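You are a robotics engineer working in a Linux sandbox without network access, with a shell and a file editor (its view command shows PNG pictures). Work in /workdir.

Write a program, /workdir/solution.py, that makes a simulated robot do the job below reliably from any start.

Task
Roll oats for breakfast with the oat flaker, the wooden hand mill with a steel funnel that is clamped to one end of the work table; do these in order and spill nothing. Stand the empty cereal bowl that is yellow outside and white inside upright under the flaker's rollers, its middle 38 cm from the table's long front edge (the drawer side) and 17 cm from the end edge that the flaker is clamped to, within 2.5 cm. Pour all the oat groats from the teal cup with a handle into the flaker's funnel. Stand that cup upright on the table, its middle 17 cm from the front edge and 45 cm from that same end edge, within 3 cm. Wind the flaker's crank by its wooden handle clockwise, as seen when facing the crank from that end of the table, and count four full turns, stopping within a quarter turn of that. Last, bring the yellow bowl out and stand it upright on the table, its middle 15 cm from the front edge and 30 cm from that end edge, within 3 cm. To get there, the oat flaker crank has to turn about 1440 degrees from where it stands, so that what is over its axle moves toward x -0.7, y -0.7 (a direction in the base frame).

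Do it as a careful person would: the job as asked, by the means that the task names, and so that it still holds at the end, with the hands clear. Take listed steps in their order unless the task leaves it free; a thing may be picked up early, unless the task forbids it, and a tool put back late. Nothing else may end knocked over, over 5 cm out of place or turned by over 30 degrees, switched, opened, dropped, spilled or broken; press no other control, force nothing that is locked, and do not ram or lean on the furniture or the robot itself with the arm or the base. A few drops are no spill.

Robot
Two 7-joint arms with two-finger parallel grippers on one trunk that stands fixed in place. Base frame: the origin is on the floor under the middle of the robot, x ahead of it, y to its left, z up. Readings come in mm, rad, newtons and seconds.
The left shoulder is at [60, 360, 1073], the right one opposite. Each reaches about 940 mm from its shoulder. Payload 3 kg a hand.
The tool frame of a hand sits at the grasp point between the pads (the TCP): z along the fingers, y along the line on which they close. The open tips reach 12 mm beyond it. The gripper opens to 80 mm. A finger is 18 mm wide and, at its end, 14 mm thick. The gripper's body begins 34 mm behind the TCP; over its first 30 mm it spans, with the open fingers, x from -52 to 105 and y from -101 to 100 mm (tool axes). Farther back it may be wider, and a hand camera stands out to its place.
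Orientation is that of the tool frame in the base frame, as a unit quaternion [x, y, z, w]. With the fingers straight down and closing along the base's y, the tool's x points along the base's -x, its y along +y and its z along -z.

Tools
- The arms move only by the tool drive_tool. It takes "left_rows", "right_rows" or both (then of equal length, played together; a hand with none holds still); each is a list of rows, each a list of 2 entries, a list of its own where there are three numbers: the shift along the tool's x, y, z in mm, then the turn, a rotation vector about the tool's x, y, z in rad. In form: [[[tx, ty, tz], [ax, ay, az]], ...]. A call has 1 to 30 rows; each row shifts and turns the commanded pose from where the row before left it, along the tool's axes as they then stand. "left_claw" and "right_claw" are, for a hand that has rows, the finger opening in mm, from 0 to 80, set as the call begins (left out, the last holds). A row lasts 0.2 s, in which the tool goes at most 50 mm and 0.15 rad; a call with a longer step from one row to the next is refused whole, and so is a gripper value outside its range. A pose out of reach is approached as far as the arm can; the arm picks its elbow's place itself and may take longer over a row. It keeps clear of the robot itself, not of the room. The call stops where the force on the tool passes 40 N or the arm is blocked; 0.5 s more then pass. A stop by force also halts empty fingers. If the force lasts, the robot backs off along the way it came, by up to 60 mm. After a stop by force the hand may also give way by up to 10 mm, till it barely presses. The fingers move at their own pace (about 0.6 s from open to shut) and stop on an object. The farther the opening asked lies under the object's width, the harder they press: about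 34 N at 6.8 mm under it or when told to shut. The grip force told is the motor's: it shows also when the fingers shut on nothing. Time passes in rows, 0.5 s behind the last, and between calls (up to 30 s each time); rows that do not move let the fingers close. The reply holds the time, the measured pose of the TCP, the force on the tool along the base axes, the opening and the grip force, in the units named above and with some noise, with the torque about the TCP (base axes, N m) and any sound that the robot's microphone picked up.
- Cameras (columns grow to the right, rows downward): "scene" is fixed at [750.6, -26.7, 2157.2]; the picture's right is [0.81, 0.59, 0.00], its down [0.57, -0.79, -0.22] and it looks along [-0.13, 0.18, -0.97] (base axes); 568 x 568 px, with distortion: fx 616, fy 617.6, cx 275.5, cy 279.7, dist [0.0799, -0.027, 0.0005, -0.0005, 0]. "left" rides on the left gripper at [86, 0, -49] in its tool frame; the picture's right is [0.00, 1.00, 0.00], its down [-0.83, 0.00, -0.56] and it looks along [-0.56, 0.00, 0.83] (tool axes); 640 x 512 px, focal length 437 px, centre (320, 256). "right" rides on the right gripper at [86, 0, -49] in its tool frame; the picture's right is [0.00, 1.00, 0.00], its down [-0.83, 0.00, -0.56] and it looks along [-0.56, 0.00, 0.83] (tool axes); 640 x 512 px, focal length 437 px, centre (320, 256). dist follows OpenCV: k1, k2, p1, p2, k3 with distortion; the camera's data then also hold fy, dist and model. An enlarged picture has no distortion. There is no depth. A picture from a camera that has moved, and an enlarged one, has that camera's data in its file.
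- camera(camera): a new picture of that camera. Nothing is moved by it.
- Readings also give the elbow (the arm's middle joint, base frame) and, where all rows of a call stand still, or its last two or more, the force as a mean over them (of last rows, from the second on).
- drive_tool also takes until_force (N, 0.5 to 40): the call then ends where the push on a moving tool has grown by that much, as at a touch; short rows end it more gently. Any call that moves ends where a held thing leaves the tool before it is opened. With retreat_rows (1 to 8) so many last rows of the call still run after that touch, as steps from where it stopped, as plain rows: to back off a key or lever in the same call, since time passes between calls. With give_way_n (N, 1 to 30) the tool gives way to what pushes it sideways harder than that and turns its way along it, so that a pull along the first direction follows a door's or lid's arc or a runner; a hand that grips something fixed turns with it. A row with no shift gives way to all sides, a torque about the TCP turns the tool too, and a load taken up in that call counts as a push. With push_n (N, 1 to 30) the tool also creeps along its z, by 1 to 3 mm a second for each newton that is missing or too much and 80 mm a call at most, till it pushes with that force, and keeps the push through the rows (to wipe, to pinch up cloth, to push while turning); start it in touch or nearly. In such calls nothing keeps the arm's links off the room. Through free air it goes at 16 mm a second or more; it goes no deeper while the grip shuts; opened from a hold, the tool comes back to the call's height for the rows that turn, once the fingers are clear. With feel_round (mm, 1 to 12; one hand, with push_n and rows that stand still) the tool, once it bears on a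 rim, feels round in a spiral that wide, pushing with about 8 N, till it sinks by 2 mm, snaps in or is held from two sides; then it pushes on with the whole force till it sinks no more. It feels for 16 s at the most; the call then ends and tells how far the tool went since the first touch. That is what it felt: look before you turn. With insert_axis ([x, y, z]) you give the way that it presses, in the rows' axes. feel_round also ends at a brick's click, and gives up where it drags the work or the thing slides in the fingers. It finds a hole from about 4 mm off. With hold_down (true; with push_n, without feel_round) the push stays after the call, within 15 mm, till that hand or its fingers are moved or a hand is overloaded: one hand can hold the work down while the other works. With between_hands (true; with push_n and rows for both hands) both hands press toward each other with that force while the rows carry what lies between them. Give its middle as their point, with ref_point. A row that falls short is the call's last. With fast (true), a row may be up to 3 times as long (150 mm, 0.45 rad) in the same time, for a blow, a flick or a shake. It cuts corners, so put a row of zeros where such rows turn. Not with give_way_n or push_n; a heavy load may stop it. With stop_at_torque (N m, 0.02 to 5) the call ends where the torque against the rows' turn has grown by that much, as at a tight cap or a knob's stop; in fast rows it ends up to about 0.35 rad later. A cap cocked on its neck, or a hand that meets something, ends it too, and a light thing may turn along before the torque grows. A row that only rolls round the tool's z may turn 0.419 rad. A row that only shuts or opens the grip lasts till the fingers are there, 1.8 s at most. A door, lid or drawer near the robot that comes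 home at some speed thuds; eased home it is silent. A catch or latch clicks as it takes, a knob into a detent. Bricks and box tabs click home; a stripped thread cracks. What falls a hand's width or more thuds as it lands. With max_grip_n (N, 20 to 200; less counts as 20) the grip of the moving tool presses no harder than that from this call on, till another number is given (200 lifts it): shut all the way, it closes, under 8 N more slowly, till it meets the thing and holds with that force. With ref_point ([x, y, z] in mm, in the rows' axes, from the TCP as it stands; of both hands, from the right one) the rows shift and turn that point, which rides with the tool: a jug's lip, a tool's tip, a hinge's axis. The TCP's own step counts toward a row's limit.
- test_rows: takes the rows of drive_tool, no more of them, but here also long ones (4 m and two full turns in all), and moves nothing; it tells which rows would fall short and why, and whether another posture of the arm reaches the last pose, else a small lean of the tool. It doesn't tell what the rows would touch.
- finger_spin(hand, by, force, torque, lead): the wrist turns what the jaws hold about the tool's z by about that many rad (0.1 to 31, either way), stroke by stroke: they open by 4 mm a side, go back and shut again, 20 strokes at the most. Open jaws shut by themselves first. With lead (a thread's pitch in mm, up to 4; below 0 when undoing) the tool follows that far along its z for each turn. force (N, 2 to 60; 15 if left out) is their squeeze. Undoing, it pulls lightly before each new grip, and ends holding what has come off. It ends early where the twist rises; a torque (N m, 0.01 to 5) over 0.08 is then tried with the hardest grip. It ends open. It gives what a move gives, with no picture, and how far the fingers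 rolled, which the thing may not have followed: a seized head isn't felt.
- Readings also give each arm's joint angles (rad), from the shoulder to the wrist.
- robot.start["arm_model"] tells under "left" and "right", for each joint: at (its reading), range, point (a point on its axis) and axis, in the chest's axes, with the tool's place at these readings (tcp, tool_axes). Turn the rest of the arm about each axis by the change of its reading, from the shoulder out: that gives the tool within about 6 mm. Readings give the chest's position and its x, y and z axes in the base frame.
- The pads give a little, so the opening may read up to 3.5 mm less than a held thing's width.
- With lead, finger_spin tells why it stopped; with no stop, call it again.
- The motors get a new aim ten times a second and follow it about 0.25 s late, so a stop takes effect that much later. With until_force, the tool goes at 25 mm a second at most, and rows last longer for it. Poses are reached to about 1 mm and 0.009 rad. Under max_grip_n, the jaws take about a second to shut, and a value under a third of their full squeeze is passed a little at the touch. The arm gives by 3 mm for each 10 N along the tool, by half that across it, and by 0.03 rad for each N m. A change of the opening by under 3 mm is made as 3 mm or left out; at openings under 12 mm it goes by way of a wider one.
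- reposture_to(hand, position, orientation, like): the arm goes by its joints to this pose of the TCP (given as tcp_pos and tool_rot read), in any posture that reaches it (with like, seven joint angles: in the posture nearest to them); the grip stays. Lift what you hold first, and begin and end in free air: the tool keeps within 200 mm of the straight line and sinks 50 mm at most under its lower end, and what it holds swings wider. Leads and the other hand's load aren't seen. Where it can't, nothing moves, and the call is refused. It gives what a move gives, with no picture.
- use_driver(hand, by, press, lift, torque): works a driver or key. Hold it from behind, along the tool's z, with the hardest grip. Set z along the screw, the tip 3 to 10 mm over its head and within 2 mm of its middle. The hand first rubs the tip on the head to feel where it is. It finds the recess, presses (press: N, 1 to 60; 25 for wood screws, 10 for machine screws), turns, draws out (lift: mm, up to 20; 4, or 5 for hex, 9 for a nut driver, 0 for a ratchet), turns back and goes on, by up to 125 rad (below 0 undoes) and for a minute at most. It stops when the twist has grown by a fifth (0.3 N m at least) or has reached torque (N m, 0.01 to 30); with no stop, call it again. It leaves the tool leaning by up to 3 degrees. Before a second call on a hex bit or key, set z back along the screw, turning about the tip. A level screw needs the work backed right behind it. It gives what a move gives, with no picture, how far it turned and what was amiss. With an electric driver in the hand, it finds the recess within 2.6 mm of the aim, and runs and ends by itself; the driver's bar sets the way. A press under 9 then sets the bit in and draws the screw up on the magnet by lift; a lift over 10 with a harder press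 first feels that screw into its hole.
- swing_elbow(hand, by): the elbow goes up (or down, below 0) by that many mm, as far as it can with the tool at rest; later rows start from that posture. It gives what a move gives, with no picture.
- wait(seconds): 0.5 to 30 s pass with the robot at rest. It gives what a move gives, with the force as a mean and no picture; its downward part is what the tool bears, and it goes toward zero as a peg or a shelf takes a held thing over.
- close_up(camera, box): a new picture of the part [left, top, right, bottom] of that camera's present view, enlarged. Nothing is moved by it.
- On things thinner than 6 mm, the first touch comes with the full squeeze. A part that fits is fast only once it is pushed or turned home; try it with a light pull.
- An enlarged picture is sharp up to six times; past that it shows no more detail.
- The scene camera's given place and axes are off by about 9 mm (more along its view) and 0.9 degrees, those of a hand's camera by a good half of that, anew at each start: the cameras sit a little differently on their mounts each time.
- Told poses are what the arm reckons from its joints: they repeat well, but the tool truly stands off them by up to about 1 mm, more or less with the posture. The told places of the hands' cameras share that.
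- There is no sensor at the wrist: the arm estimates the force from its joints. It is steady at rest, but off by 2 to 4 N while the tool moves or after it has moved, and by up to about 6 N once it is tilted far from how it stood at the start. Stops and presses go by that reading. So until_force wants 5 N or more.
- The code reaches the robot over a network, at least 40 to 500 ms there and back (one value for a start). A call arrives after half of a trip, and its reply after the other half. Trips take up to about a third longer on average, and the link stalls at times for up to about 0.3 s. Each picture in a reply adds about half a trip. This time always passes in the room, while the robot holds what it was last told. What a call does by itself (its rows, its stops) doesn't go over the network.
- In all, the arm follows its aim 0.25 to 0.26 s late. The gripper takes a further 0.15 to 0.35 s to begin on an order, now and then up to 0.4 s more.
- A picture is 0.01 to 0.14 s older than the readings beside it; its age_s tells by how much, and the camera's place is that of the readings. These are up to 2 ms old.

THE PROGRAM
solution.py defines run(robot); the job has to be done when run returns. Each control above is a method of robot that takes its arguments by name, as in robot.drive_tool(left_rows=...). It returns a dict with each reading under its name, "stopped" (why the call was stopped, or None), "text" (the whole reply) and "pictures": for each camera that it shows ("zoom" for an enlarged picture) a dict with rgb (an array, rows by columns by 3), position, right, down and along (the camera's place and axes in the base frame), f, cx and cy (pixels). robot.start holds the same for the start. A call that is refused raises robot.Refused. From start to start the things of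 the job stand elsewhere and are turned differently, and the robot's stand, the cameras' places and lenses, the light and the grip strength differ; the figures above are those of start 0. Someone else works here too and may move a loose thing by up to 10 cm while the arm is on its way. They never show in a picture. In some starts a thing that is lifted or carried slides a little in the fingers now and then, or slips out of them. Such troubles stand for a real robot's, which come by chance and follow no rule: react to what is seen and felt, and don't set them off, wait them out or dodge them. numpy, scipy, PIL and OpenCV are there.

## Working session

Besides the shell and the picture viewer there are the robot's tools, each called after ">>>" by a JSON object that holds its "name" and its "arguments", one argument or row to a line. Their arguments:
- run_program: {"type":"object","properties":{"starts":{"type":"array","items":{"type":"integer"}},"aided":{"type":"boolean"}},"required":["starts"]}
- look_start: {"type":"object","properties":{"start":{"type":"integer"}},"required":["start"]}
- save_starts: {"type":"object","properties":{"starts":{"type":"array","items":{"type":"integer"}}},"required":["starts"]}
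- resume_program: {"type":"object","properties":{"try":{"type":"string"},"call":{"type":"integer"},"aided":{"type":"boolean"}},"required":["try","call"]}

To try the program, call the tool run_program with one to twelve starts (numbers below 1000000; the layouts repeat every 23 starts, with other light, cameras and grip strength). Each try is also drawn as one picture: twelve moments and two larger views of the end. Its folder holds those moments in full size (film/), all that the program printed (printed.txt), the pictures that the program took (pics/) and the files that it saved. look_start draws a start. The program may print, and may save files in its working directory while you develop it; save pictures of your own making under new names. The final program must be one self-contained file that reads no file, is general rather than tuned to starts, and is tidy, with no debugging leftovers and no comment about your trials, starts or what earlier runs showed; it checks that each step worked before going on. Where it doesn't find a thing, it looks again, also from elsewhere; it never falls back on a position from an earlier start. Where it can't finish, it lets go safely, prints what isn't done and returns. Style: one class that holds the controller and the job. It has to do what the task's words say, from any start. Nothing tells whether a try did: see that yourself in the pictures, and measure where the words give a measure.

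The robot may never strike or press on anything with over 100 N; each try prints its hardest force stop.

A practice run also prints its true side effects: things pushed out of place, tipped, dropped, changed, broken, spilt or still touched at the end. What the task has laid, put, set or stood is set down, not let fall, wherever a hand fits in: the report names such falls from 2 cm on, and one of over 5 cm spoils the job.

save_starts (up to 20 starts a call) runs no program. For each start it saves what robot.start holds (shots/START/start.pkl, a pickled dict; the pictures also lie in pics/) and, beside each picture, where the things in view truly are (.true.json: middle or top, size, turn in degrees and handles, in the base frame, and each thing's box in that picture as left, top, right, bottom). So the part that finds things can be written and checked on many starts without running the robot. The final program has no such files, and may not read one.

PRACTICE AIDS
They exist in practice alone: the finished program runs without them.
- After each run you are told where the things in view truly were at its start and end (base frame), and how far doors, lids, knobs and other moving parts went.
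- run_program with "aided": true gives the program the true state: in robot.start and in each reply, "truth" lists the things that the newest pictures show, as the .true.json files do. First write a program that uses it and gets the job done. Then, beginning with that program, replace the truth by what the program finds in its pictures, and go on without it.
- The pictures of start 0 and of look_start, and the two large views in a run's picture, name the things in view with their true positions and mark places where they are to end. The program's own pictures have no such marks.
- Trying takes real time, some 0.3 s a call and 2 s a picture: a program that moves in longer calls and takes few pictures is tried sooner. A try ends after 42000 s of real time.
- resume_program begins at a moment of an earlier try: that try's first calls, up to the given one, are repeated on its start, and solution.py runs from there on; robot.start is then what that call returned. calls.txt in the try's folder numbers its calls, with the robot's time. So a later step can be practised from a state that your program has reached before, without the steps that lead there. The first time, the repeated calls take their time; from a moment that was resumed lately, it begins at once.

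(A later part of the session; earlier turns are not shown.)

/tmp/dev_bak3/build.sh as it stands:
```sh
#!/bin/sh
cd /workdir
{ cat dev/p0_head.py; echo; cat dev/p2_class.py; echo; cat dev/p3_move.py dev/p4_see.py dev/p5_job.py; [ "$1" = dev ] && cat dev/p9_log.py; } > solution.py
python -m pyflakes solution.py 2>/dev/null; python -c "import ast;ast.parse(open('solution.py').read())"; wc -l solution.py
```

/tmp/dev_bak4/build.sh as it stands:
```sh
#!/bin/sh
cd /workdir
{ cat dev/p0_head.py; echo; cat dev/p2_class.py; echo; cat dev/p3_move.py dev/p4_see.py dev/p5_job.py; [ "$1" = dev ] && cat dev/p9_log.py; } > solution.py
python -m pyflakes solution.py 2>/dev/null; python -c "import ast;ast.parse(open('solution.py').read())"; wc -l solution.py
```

View /tmp/a.png

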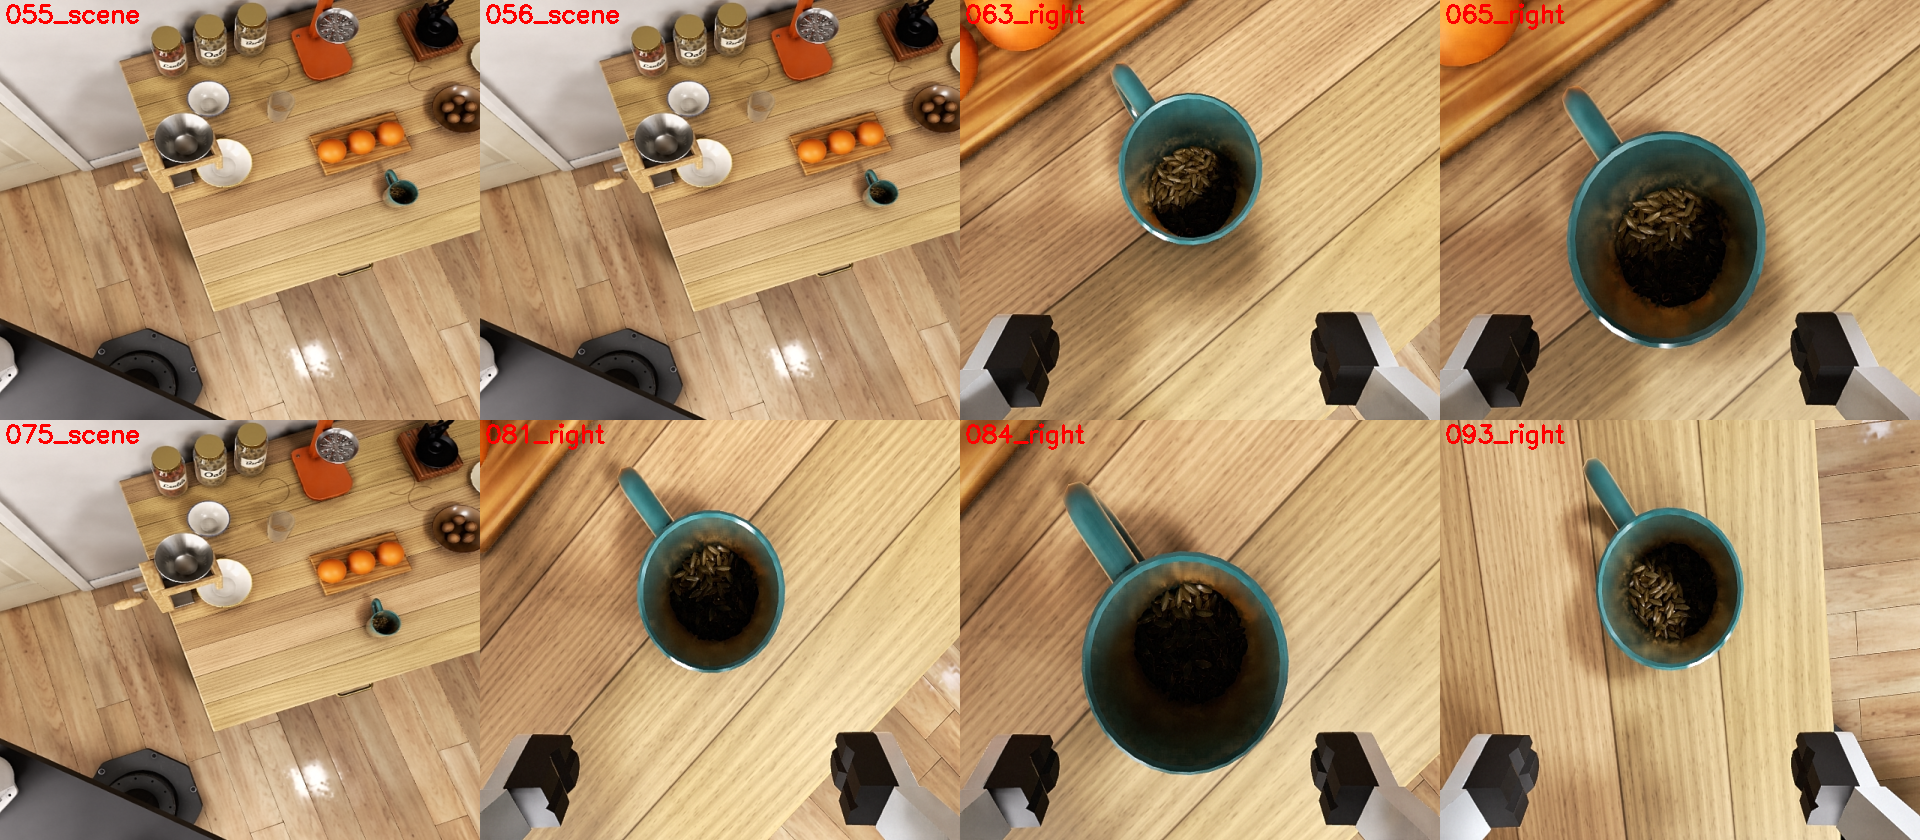

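View /tmp/b.png

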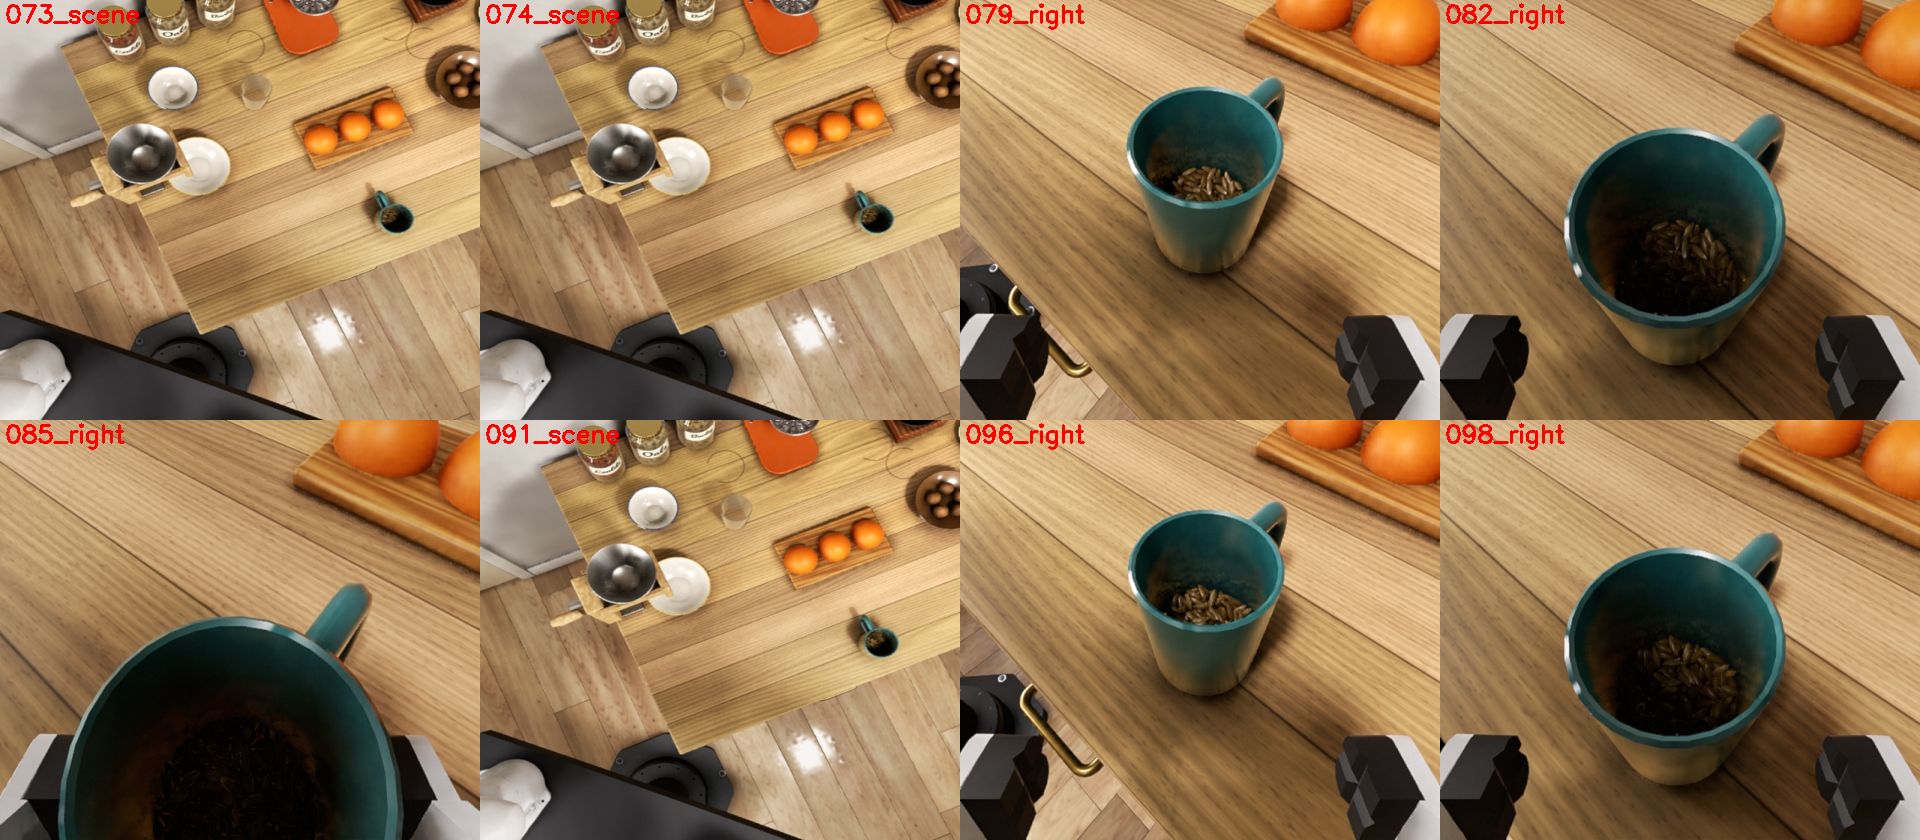

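View /tmp/c.png

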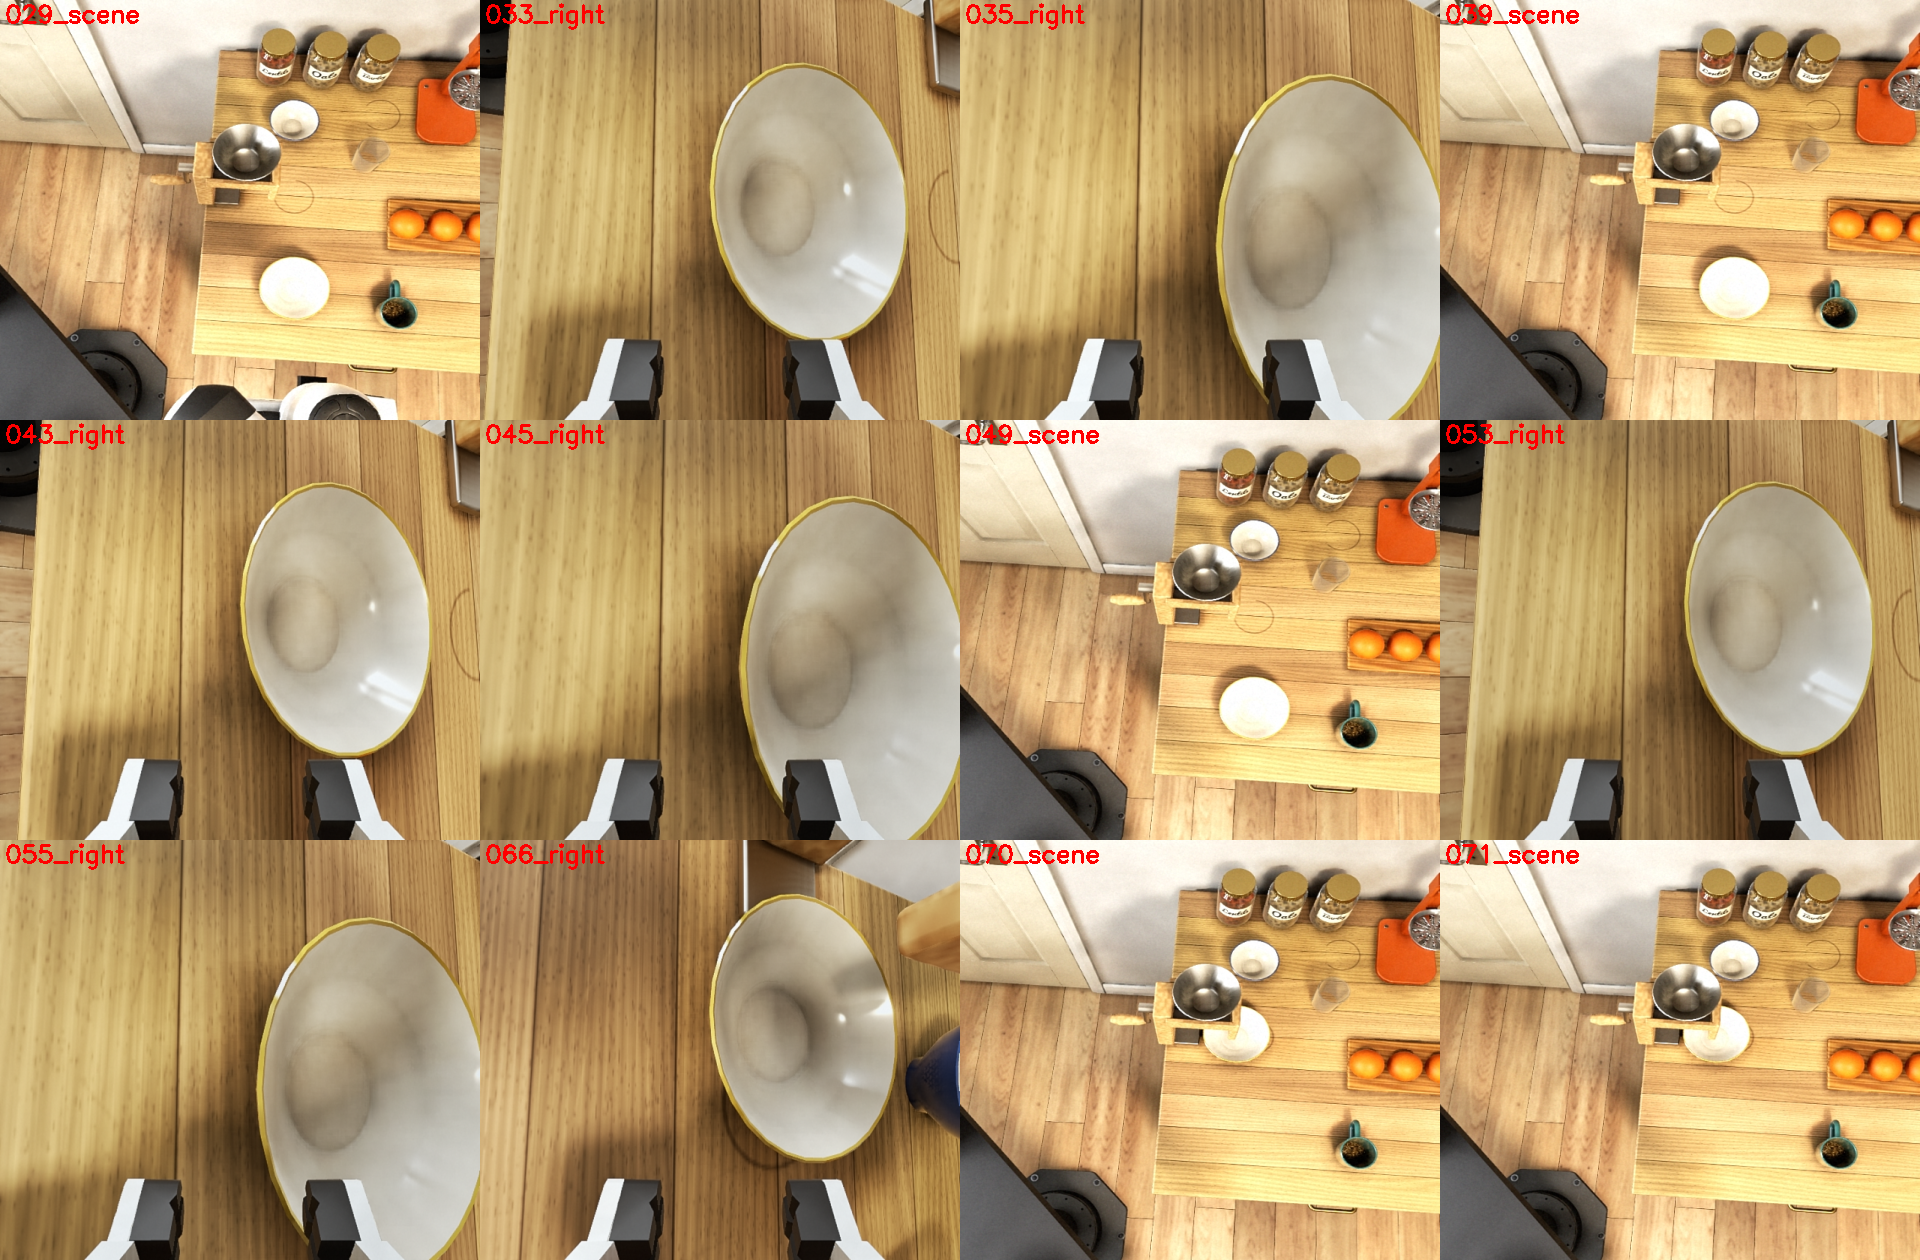

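View /tmp/d.png

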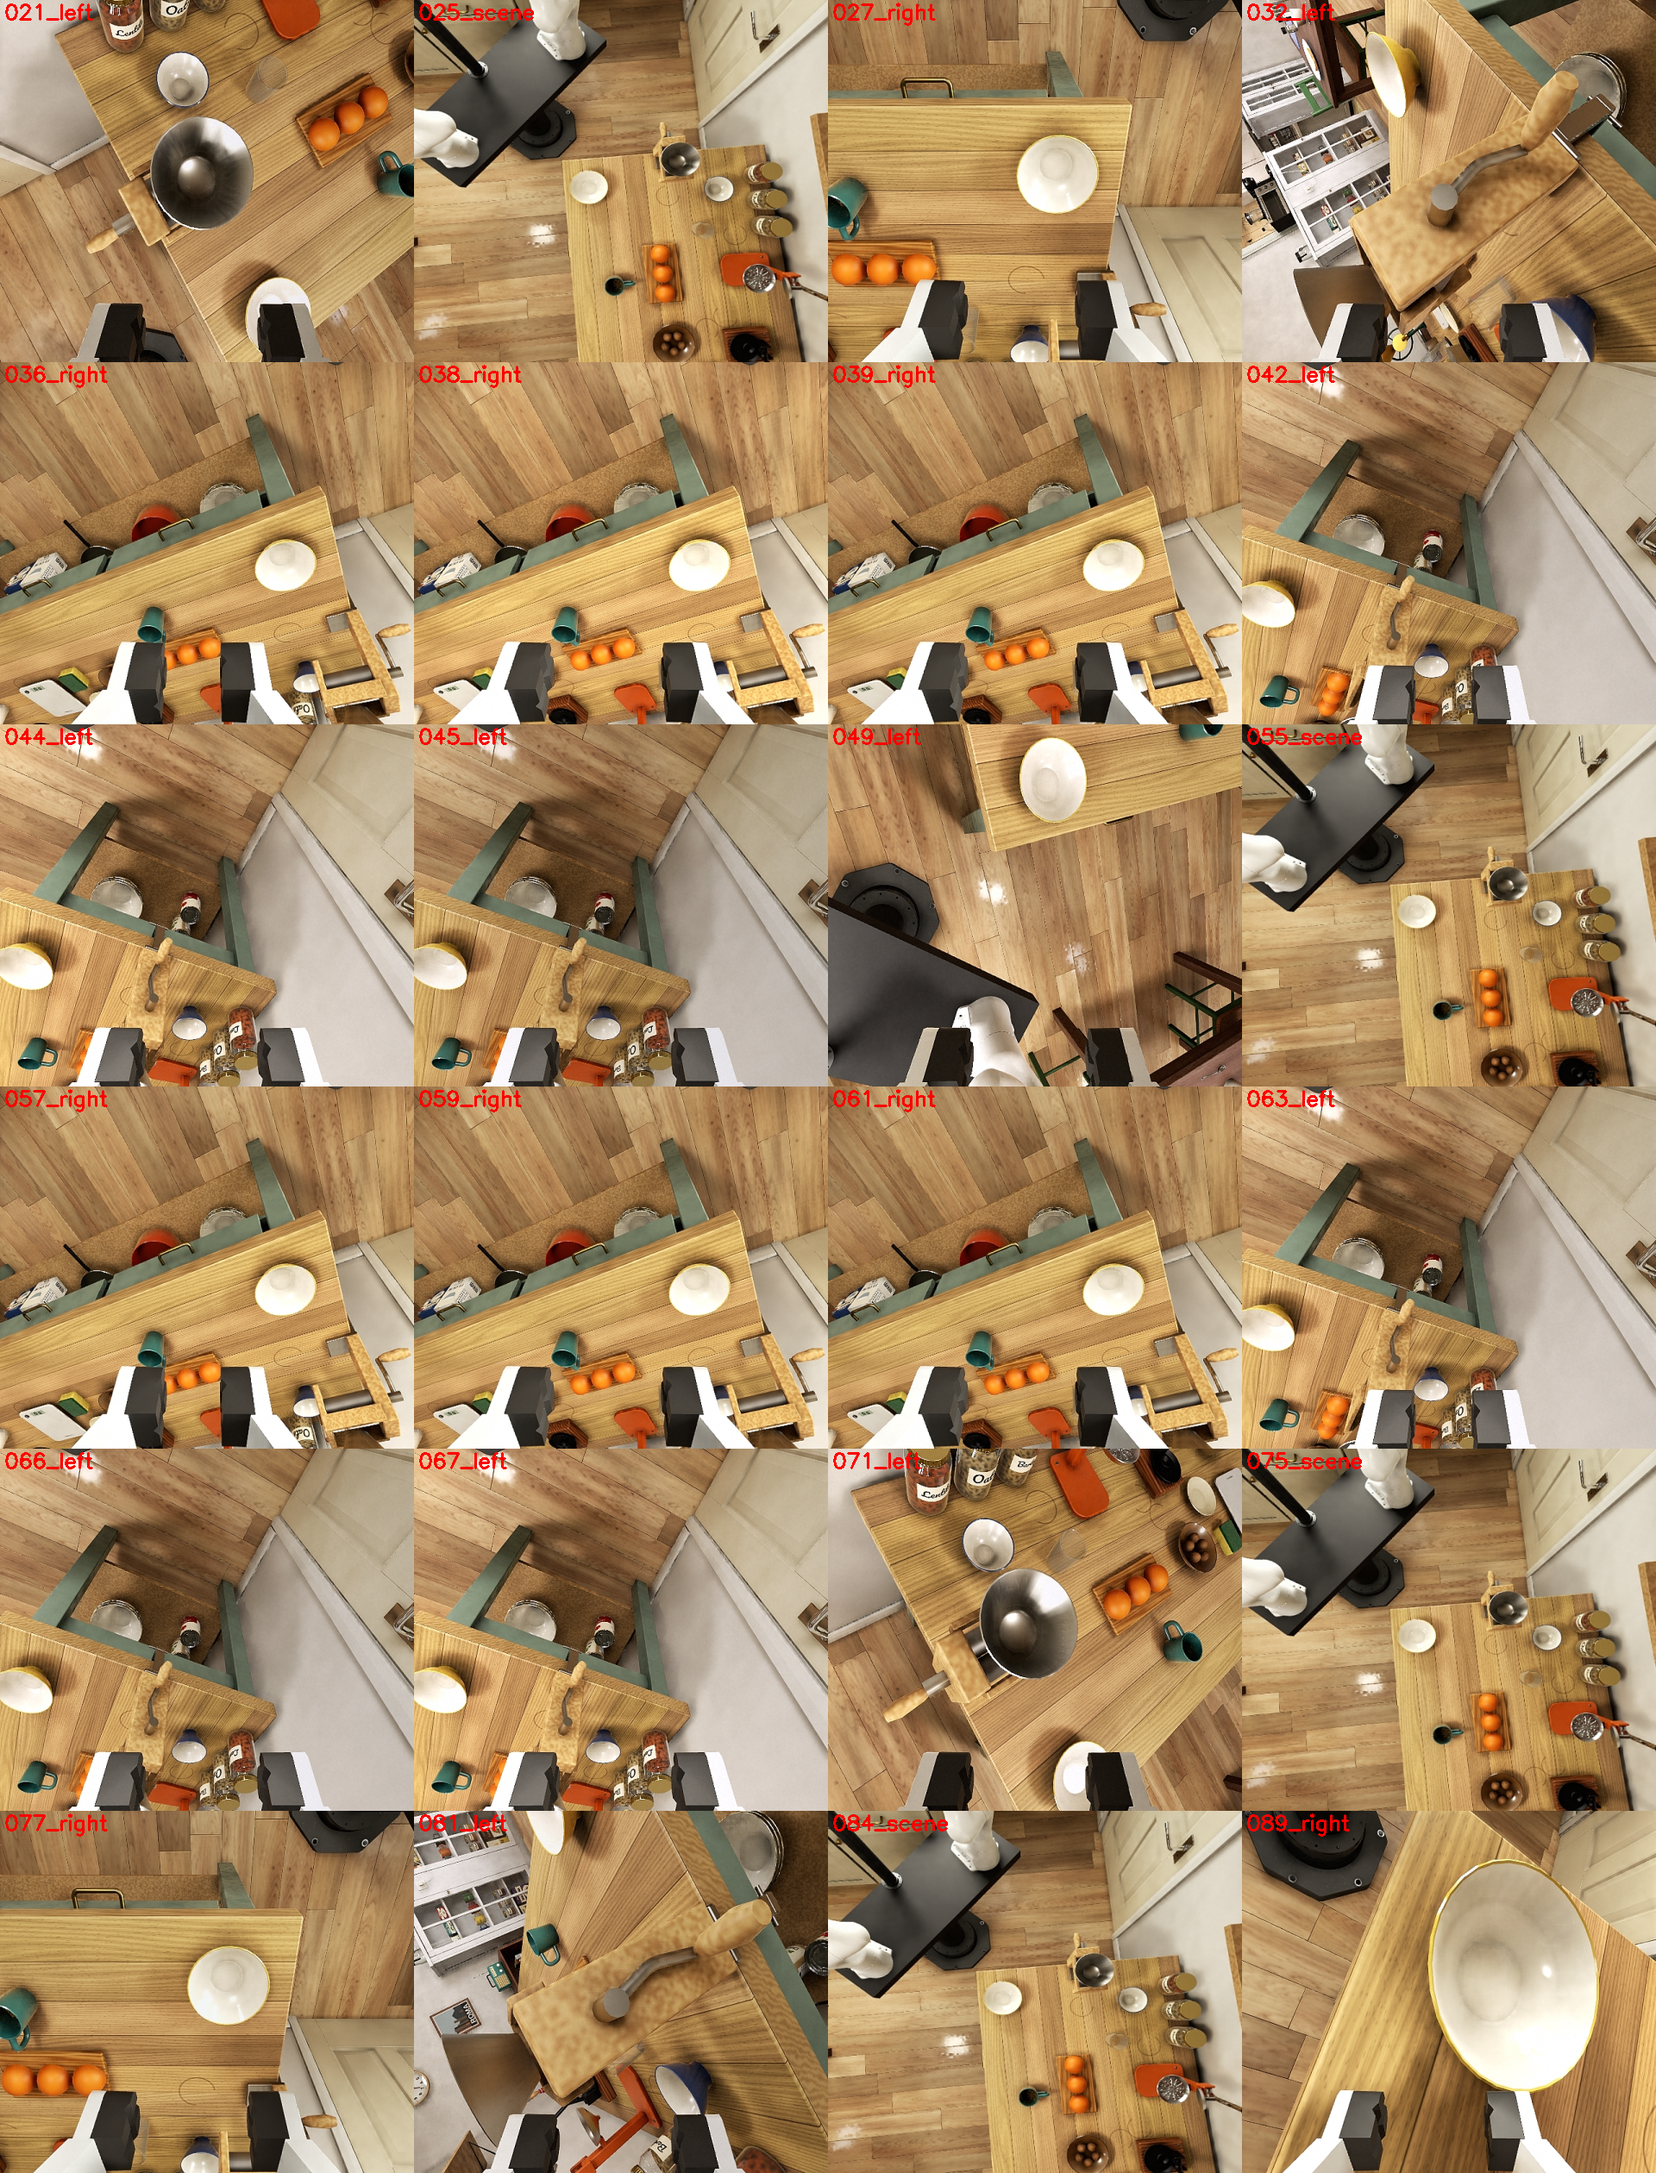

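```bash
cd /workdir && cat dev/build.sh; echo ----; cat dev/p9_log.py; echo ----; cat dev/rl.py; echo ----; cat dev/fake.py; ls dev
```

```text
#!/bin/sh
cd /workdir
{ cat dev/p0_head.py dev/p2_class.py; echo; cat dev/p3_move.py; echo; cat dev/p4_see.py dev/p5_job.py; [ "$1" = dev ] && cat dev/p9_log.py; } > solution.py
python -m pyflakes solution.py 2>/dev/null; python -c "import ast;ast.parse(open('solution.py').read())"; wc -l solution.py
----


# ======== dev logging ========
import pickle, sys, time, copy, traceback
np.set_printoptions(suppress=True, precision=1, linewidth=250)
LOG = []
def dprint(*a): LOG.append(' '.join(map(str, a)))
class Proxy:
    def __init__(s, robot):
        s.r = robot; s.start = robot.start; s.Refused = robot.Refused; s.n = 0; s.truth = {}; s.fresh = set(); s.take(robot.start); s.log = []
        s.T = None
        if 'work table' in s.truth:
            s.T = shift(s.truth['work table']['top']) @ turn(UP, -45 * DEG) @ shift([-950, -400, 0])
    def take(s, rep):
        if rep.get('truth') and rep.get('pictures'):
            s.fresh = set()
            for t in rep['truth']: s.truth[t['name']] = t; s.fresh.add(t['name'])
    def __getattr__(s, name):
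        f = getattr(s.r, name)
        def call(**k):
            s.n += 1
            try: rep = f(**k)
            except s.Refused as e:
                dprint(f'   #{s.n} {name} REFUSED {e}'); raise
            s.take(rep)
            s.log.append((s.n, name, k, {a: b for a, b in rep.items() if a not in ('pictures', 'text')}))
            extra = [l for l in rep['text'].split('\n') if not l.startswith(('left', 'right', 'chest', 'time', 'stops so far'))] if name in ('drive_tool', 'reposture_to', 'wait') else []
            if extra: dprint(f"   #{s.n} t{rep.get('time_s')} {name}", ' | '.join(extra)[:230])
            return rep
        return call
def pose_s(P):
    return '(%.1f,%.1f,%.1f h%.0f t%.1f)' % (*P[:3, 3], heading(P[:, 0]) / DEG, np.arccos(min(P[2, 2], 1)) / DEG)
class Dev(OatRoller):
    snaps = []; depth = 0
    def tru(s, kind, P):
        R = s.robot; name = {'bowl': 'cereal bowl', 'cup': 'groat scoop'}[kind]
        if R.T is None or name not in R.truth: return ''
        t = R.truth[name]; c = apply(inv(R.T), np.array(t['centre'], float))
        mine = apply(inv(R.T) @ s.table @ P, np.array([23.5, 0, 35]) if kind == 'cup' else np.array([0, 0, 29.8]))
        return f" TRUE{'' if name in R.fresh else '(old)'} {c} h{wrap((t['yaw'] + 225) * DEG) / DEG:.0f} t{t['tilt']} ERR {mine - c}"
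    def say(s, *a):
        dprint(f"#{s.robot.n} t{s.state['time_s']:.0f}", *a)
    def view(s, name, picture=None):
        given = picture is not None
        picture = picture or s.robot.camera(camera=name)['pictures'][name]
        v = super().view(name, picture)
        d = {k: copy.deepcopy(x) for k, x in s.__dict__.items() if k in ('table', 'flaker', 'mounts', 'gains', 'things', 'held', 'crank_angle', 'command')}
        d['state'] = {k: x for k, x in s.state.items() if k not in ('pictures', 'text', 'arm_model', 'truth')}
        s.snaps.append(dict(given=given, n=s.robot.n, name=name, by=[sys._getframe(i).f_code.co_name for i in range(1, 5)], self=d, truth=dict(s.robot.truth), fresh=set(s.robot.fresh),
                            picture={k: x for k, x in picture.items() if k != 'rgb'}))
        return v
    def adjust(s, views):
        r = super().adjust(views); out = ''
        if s.robot.T is not None:
            E = inv(s.robot.T) @ s.table; out = f'TABLE ERR {E[:3, 3]} {heading(E[:, 0]) / DEG:.2f} FLAKER ERR {apply(E, s.flaker) - FLAKER_SEAT}'
        s.say('adjust', len(views), '%.2f' % r, s.table[:3, 3], '%.2f' % (heading(s.table[:, 0]) / DEG), s.flaker, out); return r
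    def balance(s, views):
        super().balance(views); s.say('gains', {k: np.round(g, 2).tolist() for k, g in s.gains.items()})
    def find_pads(s, hand):
        r = super().find_pads(hand); s.say('pads', hand, s.mounts[hand][:3, 3]); return r
    def find_funnel(s, *a):
        r = super().find_funnel(*a); s.say('funnel', a[0]['name'], [(round(float(q), 2), p[:2].tolist()) for q, p in r]); return r
    def search(s, view, kind, *a):
        P, q = super().search(view, kind, *a); s.q = q; s.P = P; return P, q
    def sight(s, view, kind, *a, **k):
        r = super().sight(view, kind, *a, **k)
        P = s.things[kind] if r and not stands(s.things[kind]) else s.P if kind == 'bowl' or not r else shift(s.P[:3, 3]) @ turn(UP, heading(s.things[kind][:, 0]))
        s.say('sight', view['name'], kind, r, '%.2f' % s.q, pose_s(P), s.tru(kind, P)); return r
    def peek(s, what):
        if s.robot.T is not None and s.held:
            hand, kind, grip = s.held; s.view('scene'); P = s.pose(hand) @ grip
            s.say('held', kind, what, 'w%.1f' % s.width(hand), pose_s(P), s.tru(kind, P))
    def lift(s):
        r = super().lift(); s.peek('lifted')
        if not r: s.say('LOST at lift')
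        return r
    def lower(s, spot):
        s.peek('carried'); s.say('lower', 'w%.1f' % s.width(s.held[0])); super().lower(spot)
    def withdraw(s, hand, kind):
        if s.empty(hand, kind): s.say('LOST', kind, pose_s(s.pose(hand)))
        elif s.held and kind != 'crank':
            z = (s.pose(hand) @ s.held[2])[2, 3]; s.say('release z%.1f' % z, 'SLID' if abs(z) > 6 else '')
        super().withdraw(hand, kind)
    def slide(s, b):
        r = super().slide(b); s.say('slide %.1f' % r, 'SLID' if r > 4 else ''); s.peek('slide'); return r
    def reposture(s, hand, joints):
        q = s.joints(hand); r = super().reposture(hand, joints)
        if not r: s.say('POSTURE', hand, np.round(q, 2).tolist(), np.round(joints, 2).tolist(), np.round(s.joints(hand), 2).tolist())
        return r
    def bowl_stays(s):
        n = len(LOG); r = super().bowl_stays(); line = LOG[n:]; del LOG[n:]; s.bq = line[-1].split()[5:8]
        if not r: s.say('BOWL MOVED', line)
        return r
    def groats_in(s, *a):
        r = super().groats_in(*a); s.say('groats %.3f' % r); return r
    def find_crank(s, v):
        a, q = super().find_crank(v); s.say('crank seen', v['name'], '%.1f %.2f' % (a / DEG, q), s.robot.truth.get('oat flaker crank', {}).get('now')); return a, q
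    def best_plan(s, planner):
        t = time.time(); p = super().best_plan(planner)
        s.say('plan', sys._getframe(1).f_code.co_name, p and (p['hand'], round(float(p['cost']), 2), pose_s(p['spot']) if 'spot' in p else np.round(np.array(p['holds']) / DEG).astype(int).tolist()), '%.0fs' % (time.time() - t)); return p
    def travel(s, hand, goal):
        r = super().travel(hand, goal); e = np.abs(s.joints(hand) - goal).max()
        if not r or e > 0.2: s.say('TRAVEL', hand, r, '%.2f' % e, sys._getframe(1).f_code.co_name)
        return r
    def move(s, hand, way, **k):
        r = super().move(hand, way, **k); by = sys._getframe(1).f_code.co_name
        if not r: s.say('move short' if by == 'lower' else 'MOVE SHORT', by, hand, (s.pose(hand) - way[-1])[:3, 3], s.state[hand + '_wrist_force'], 'w', s.width(hand))
        if by == 'stroke' and len(way) > 1: s.last = f"off {(s.pose(hand) - way[-1])[:3, 3]} F {apply(turn(UP, 45 * DEG), np.array(s.state[hand + '_wrist_force']))} w {s.width(hand)}"
        return r
    def grasp(s, hand, kind):
        r = super().grasp(hand, kind); s.gw = s.width(hand)
        if kind != 'crank' or not r: s.say('grasp', hand, kind, r, s.width(hand), s.state[hand + '_grasp_force'], s.state[hand + '_wrist_force'])
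        return r
    def plan_strokes(s, *a, **k):
        t = time.time(); p = super().plan_strokes(*a, **k)
        s.ps = p and '%.1f %s %d %.1fs' % (p[0]['cost'], np.round(p[0]['holds'][1] / DEG), len(p[0]['holds']) - 1, time.time() - t)
        if not p and sys._getframe(1).f_code.co_name == 'strokes': s.say('NO STROKE None')
        return p
    def route(s, hand, goal):
        t = time.time(); r = super().route(hand, goal)
        if time.process_time() - getattr(s, 'pt', 0) >= 0 and r is not None and s.drew != s.random.bit_generator.state['state']['state']: s.say('ROUTE drawn', hand, np.round(r, 1).tolist())
        s.drew = s.random.bit_generator.state['state']['state']; return r
    drew = np.random.default_rng(0).bit_generator.state['state']['state']
    def stroke(s, *a):
        s.last = ''; r = super().stroke(*a); s.say('stroke', r, '%.1f' % (s.crank_angle / DEG), getattr(s, 'gw', 0), s.last, s.ps, 'bowl', *s.bq[1:2]); return r
    def tip_out(s, *a):
        r = super().tip_out(*a); s.say('tip_out', r); return r
    def follows(s, *a):
        r = super().follows(*a)
        if not r: s.say('NOT FOLLOWED')
        return r
def run(robot):
    t = time.time(); R = Proxy(robot); o = Dev(R)
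    try: o.run()
    except Exception: print(traceback.format_exc())
    o.say('end', '%.0fs real' % (time.time() - t))
    open('dev.txt', 'w').write('\n'.join(LOG) + '\n')
    pickle.dump(dict(snaps=o.snaps, log=R.log, T=R.T, start={k: x for k, x in robot.start.items() if k != 'pictures'}), open('log.pkl', 'wb'))
----
import sys,json,pickle,glob,copy,time,os; sys.path.insert(0,'/workdir/dev')
import numpy as np
from PIL import Image
exec(''.join(open(f'/workdir/dev/{n}.py').read()+'\n' for n in('p0_head','p2_class','p3_move','p4_see','p5_job')))
np.set_printoptions(suppress=True,precision=1,linewidth=220)
class Rb: Refused=Exception
class Run:
    def __init__(s,d):
        s.d=d=d if '/' in d else '/workdir/runs/'+d
        L=pickle.load(open(d+'/log.pkl','rb')); s.__dict__.update(L)
        s.files=sorted(f for f in glob.glob(d+'/pics/*.png') if '/000_' not in f); k=0
        for i,sn in enumerate(s.snaps):
            if sn.get('given',i in(0,3,6)): sn['file']=f"{d}/pics/000_{sn['name']}.png"
            else:
                sn['file']=s.files[k] if k<len(s.files) else None; k+=1
    def obj(s,i):
        r=Rb(); r.start=s.start; o=OatRoller(r); o.__dict__.update(copy.deepcopy(s.snaps[i]['self'])); return o
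    def view(s,i,o):
        sn=s.snaps[i]; keep=o.state; o.state=sn['self']['state']
        rgb=np.array(Image.open(sn['file']).convert('RGB')); v=o.view(sn['name'],dict(sn['picture'],rgb=rgb)); v['rgb']=rgb; o.state=keep; return v
    def true(s,i,o,kind):
        t=s.snaps[i]['truth'][{'bowl':'cereal bowl','cup':'groat scoop'}[kind]]
        P=shift(t['centre'])@turn(UP,(t['yaw']+180)*DEG)@shift([-23.5,0,-35] if kind=='cup' else [0,0,-29.8])
        return inv(o.table)@P
def draw(o,v,sets,sc=2):
    im=cv2.resize(v['rgb'],None,fx=sc,fy=sc,interpolation=cv2.INTER_CUBIC)
    for pts,c in sets:
        for x,y in o.pixels(v,np.array(pts,float)): cv2.circle(im,(int((x+.5)*sc),int((y+.5)*sc)),max(1,sc//2+0),c,-1)
    return im
def sheet(ims,cols,out='/tmp/m.png',w=None):
    h=max(i.shape[0] for i in ims); W=max(i.shape[1] for i in ims)
    S=np.zeros((h*((len(ims)+cols-1)//cols),W*cols,3),np.uint8)
    for k,i in enumerate(ims): S[k//cols*h:k//cols*h+i.shape[0],k%cols*W:k%cols*W+i.shape[1]]=i
    im=Image.fromarray(S)
    if w: im=im.resize((w,int(w*im.height/im.width)),Image.LANCZOS)
    im.save(out)
ring=level(np.arange(72)*5*DEG)
----
import sys,time; sys.path.insert(0,'/workdir/dev')
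import truth as TR, numpy as np
exec(''.join(open(f'/workdir/dev/{n}.py').read()+'\n' for n in('p0_head','p2_class','p3_move','p4_see','p5_job')))
np.set_printoptions(suppress=True,precision=1,linewidth=220)
class Rb:
    class Refused(Exception): pass
    def wait(s,**k): return {}
class Fake(OatRoller):
    def put(s,h,q):
        s.state[h+'_joint angles']=q; P=s.table@s.forward(h,q[None])[0][0]
        s.state[h+'_tcp_pos']=P[:3,3]; s.state[h+'_tool_rot']=Rotation.from_matrix(P[:3,:3]).as_quat(); s.command[h]=P; s.state['stopped']=None
    def survey(s):
        s.log=[]; s.mingap=99
        for h in HANDS: s.put(h,s.joints(h))
        s.rest('right')
        if not s.look_at("left", s.flaker + UP * FUNNEL_TOP, 320, (66, 78, 90)): s.log.append('NOLOOK1')
        s.rest('left')
        if not s.look_at("right", np.array([180, 140, 0]), 560, (60, 75, 90)): s.log.append('NOLOOK2')
        s.rest('right')
        if not s.look_at_crank(): s.log.append('NOLOOK3')
    def view(s,name,p=None): return dict(name=name)
    def sight(s,view,kind,*a,**k): s.things[kind]=s.true[kind].copy(); return True
    def reposture(s,h,q): s.put(h,q); return True
    def route(s,h,g):
        r=super().route(h,g)
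        if r is None: s.log.append('NOROUTE '+h+' '+sys._getframe(2).f_code.co_name)
        return r
    def set_fingers(s,h,w): s.state[h+'_width']=w
    def grasp(s,h,kind): s.state[h+'_width']=WIDTH[kind]; return True
    def move(s,h,way,step=30,swing=.1,give=5,**k):
        q=s.joints(h)[None]; P=s.commanded(h)
        for e in way:
            for T in steps_between(P[None],e[None],30,.14): q,miss=s.track(h,q,T,3)
            P=e
        s.put(h,q[0])
        if miss[0]>give: s.log.append('short '+sys._getframe(1).f_code.co_name)
        return miss[0]<give
    def lower(s,spot):
        h,kind,grip=s.held; s.move(h,[spot@inv(grip)])
        s.true[kind]=shift([*s.rng.normal(0,2,2),0])@spot; s.things[kind]=s.true[kind].copy(); s.withdraw(h,kind)
    def follows(s,*a): return True
    def rim_steps(s): return 0
    def slide(s,b): return 0
    def groats_in(s,*a): return 0
    def tip(s,plan,t): s.log.append('off %.0f'%(wrap(plan['lip'][1]-heading(s.held[2][2]))/DEG)); return super().tip(plan,t)
    def find_crank(s,v): return s.crank_angle,1
    def best_plan(s,pl):
        p=super().best_plan(pl); s.log.append(sys._getframe(1).f_code.co_name[:4]+(' %s%.1f'%(p['hand'][0],p['cost']) if p else ' NONE')); return p
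def run1(seed):
    rng=np.random.default_rng(seed); d,t=TR.load(seed%23); r=Rb(); r.start=d; o=Fake(r); o.rng=rng
    o.table=shift(t['corner'])@turn(UP,-45*DEG); Ti=inv(o.table)
    o.true={'bowl':shift(apply(Ti,t['bowl'])),'cup':shift(apply(Ti,t['cup']))@turn(UP,90*DEG)}
    if seed>=1000:   # another layout's stand
        o.table=shift(TR.load(int(rng.integers(23)))[1]['corner'])@turn(UP,-45*DEG)
    if seed>=23:     # moved by someone
        for kind in o.true:
            for k in range(100):
                P=shift(level(rng.uniform(0,7))*rng.uniform(30,100))@o.true[kind]; u,v=P[:2,3]; r_=RADIUS[kind]
                if min(u,v)>r_*.7 and norm((P-o.true['cup' if kind=='bowl' else 'bowl'])[:2,3])>125 and (v<270-r_ or u<395-r_) and v<400 and norm(P[:2,3]-[60,400])>130:
                    o.true[kind]=P; break
    head=f"{seed} stand {apply(o.table,FLAKER_SEAT)[:2].round()} bowl {o.true['bowl'][:2,3].round()} cup {o.true['cup'][:2,3].round()}"
    t0=time.time(); import io,contextlib; f=io.StringIO()
    with contextlib.redirect_stdout(f): o.run()
    print(head,'%.0fs'%(time.time()-t0),f.getvalue().strip()[:70].replace(': the oats are rolled, and the cup and the bowl stand at their pla',''),'|',', '.join(o.log),flush=True)
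if __name__=='__main__':
    for s in map(int,sys.argv[1:]): run1(s)
base.py
brief.py
build.sh
clean_v1.py
e1.py
e2.py
e3.py
e4.py
fake.py
fing.py
kin.py
m2.py
m3.py
meas.py
mkresume.py
mont.py
ns.py
off1.py
off10.py
off11.py
off12.py
off13.py
off14.py
off15.py
off16.py
off17.py
off18.py
off19.py
off2.py
off3.py
off4.py
off5.py
off6.py
off7.py
off8.py
off9.py
p0_head.py
p2_class.py
p3_move.py
p4_see.py
p5_job.py
p8_head.py
p8_nowind.py
p8_room.py
p8_survey.py
p9_log.py
rl.py
rsurvey.py
screen.py
sub.py
truth.py
```

```bash
cd /workdir && sh dev/build.sh dev
```

```text
1610 solution.py
```

>>> {"name": "run_program", "arguments": {
  "starts": [3019,3023],
  "aided": true
}}

```text
start 3019: the program ran to its end; ended at 448 s after 241 calls; force stops 0; side effects: none; picture: runs/043_start3019/film.png
truly, at the start (base frame, mm): cereal bowl middle [631.0, -146.0, 930.0], turned -45.0 degrees; work table top [1329.0, -509.0, 900.0], turned -45.0 degrees; groat scoop middle [763.0, -307.0, 935.0], turned -135.0 degrees; oat flaker hopper middle [714.0, 106.0, 1171.0], turned -135.0 degrees; oat flaker crank middle [616.0, 202.0, 1014.0], turned to 0.0 degrees (shut 0.0, open 360.0)
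truly, at the end (base frame, mm): cereal bowl middle [694.0, -224.0, 930.0], turned -45.0 degrees; work table top [1329.0, -509.0, 900.0], turned -45.0 degrees; groat scoop middle [826.0, -314.0, 935.0], turned -147.0 degrees; oat flaker hopper middle [714.0, 106.0, 1171.0], turned -135.0 degrees; oat flaker crank middle [616.0, 202.0, 1014.0], turned to 1439.6 degrees (shut 0.0, open 360.0)
truly, parts that move: oat flaker crank turns from 0 (shut) to 360 (open) degrees: 0 at the start, 0 to 1439.6 on the way, 1439.6 at the end; left work table drawer slides from 0 (shut) to 429 (open) mm: 0 at the start, 0 to 0 on the way, 0 at the end
Done: the oats are rolled, and the cup and the bowl stand at their places.

start 3023: the program ran to its end; ended at 650 s after 285 calls; force stops 0; side effects: none; picture: runs/043_start3023/film.png
truly, at the start (base frame, mm): cereal bowl middle [610.0, -144.0, 930.0], turned -58.0 degrees; work table top [1400.0, -509.0, 900.0], turned -45.0 degrees; groat scoop middle [956.0, -377.0, 935.0], turned -135.0 degrees; oat flaker hopper middle [785.0, 106.0, 1171.0], turned -135.0 degrees; oat flaker crank middle [687.0, 202.0, 1014.0], turned to 0.0 degrees (shut 0.0, open 360.0)
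truly, at the end (base frame, mm): cereal bowl middle [765.0, -225.0, 930.0], turned -90.0 degrees; groat scoop middle [901.0, -318.0, 935.0], turned 174.0 degrees; oat flaker hopper middle [785.0, 106.0, 1171.0], turned -135.0 degrees; oat flaker crank middle [687.0, 202.0, 1014.0], turned to 1439.6 degrees (shut 0.0, open 360.0)
truly, parts that move: oat flaker crank turns from 0 (shut) to 360 (open) degrees: 0 at the start, 0 to 1439.6 on the way, 1439.6 at the end; left work table drawer slides from 0 (shut) to 429 (open) mm: 0 at the start, 0 to 0 on the way, 0 at the end
Done: the oats are rolled, and the cup and the bowl stand at their places.
```

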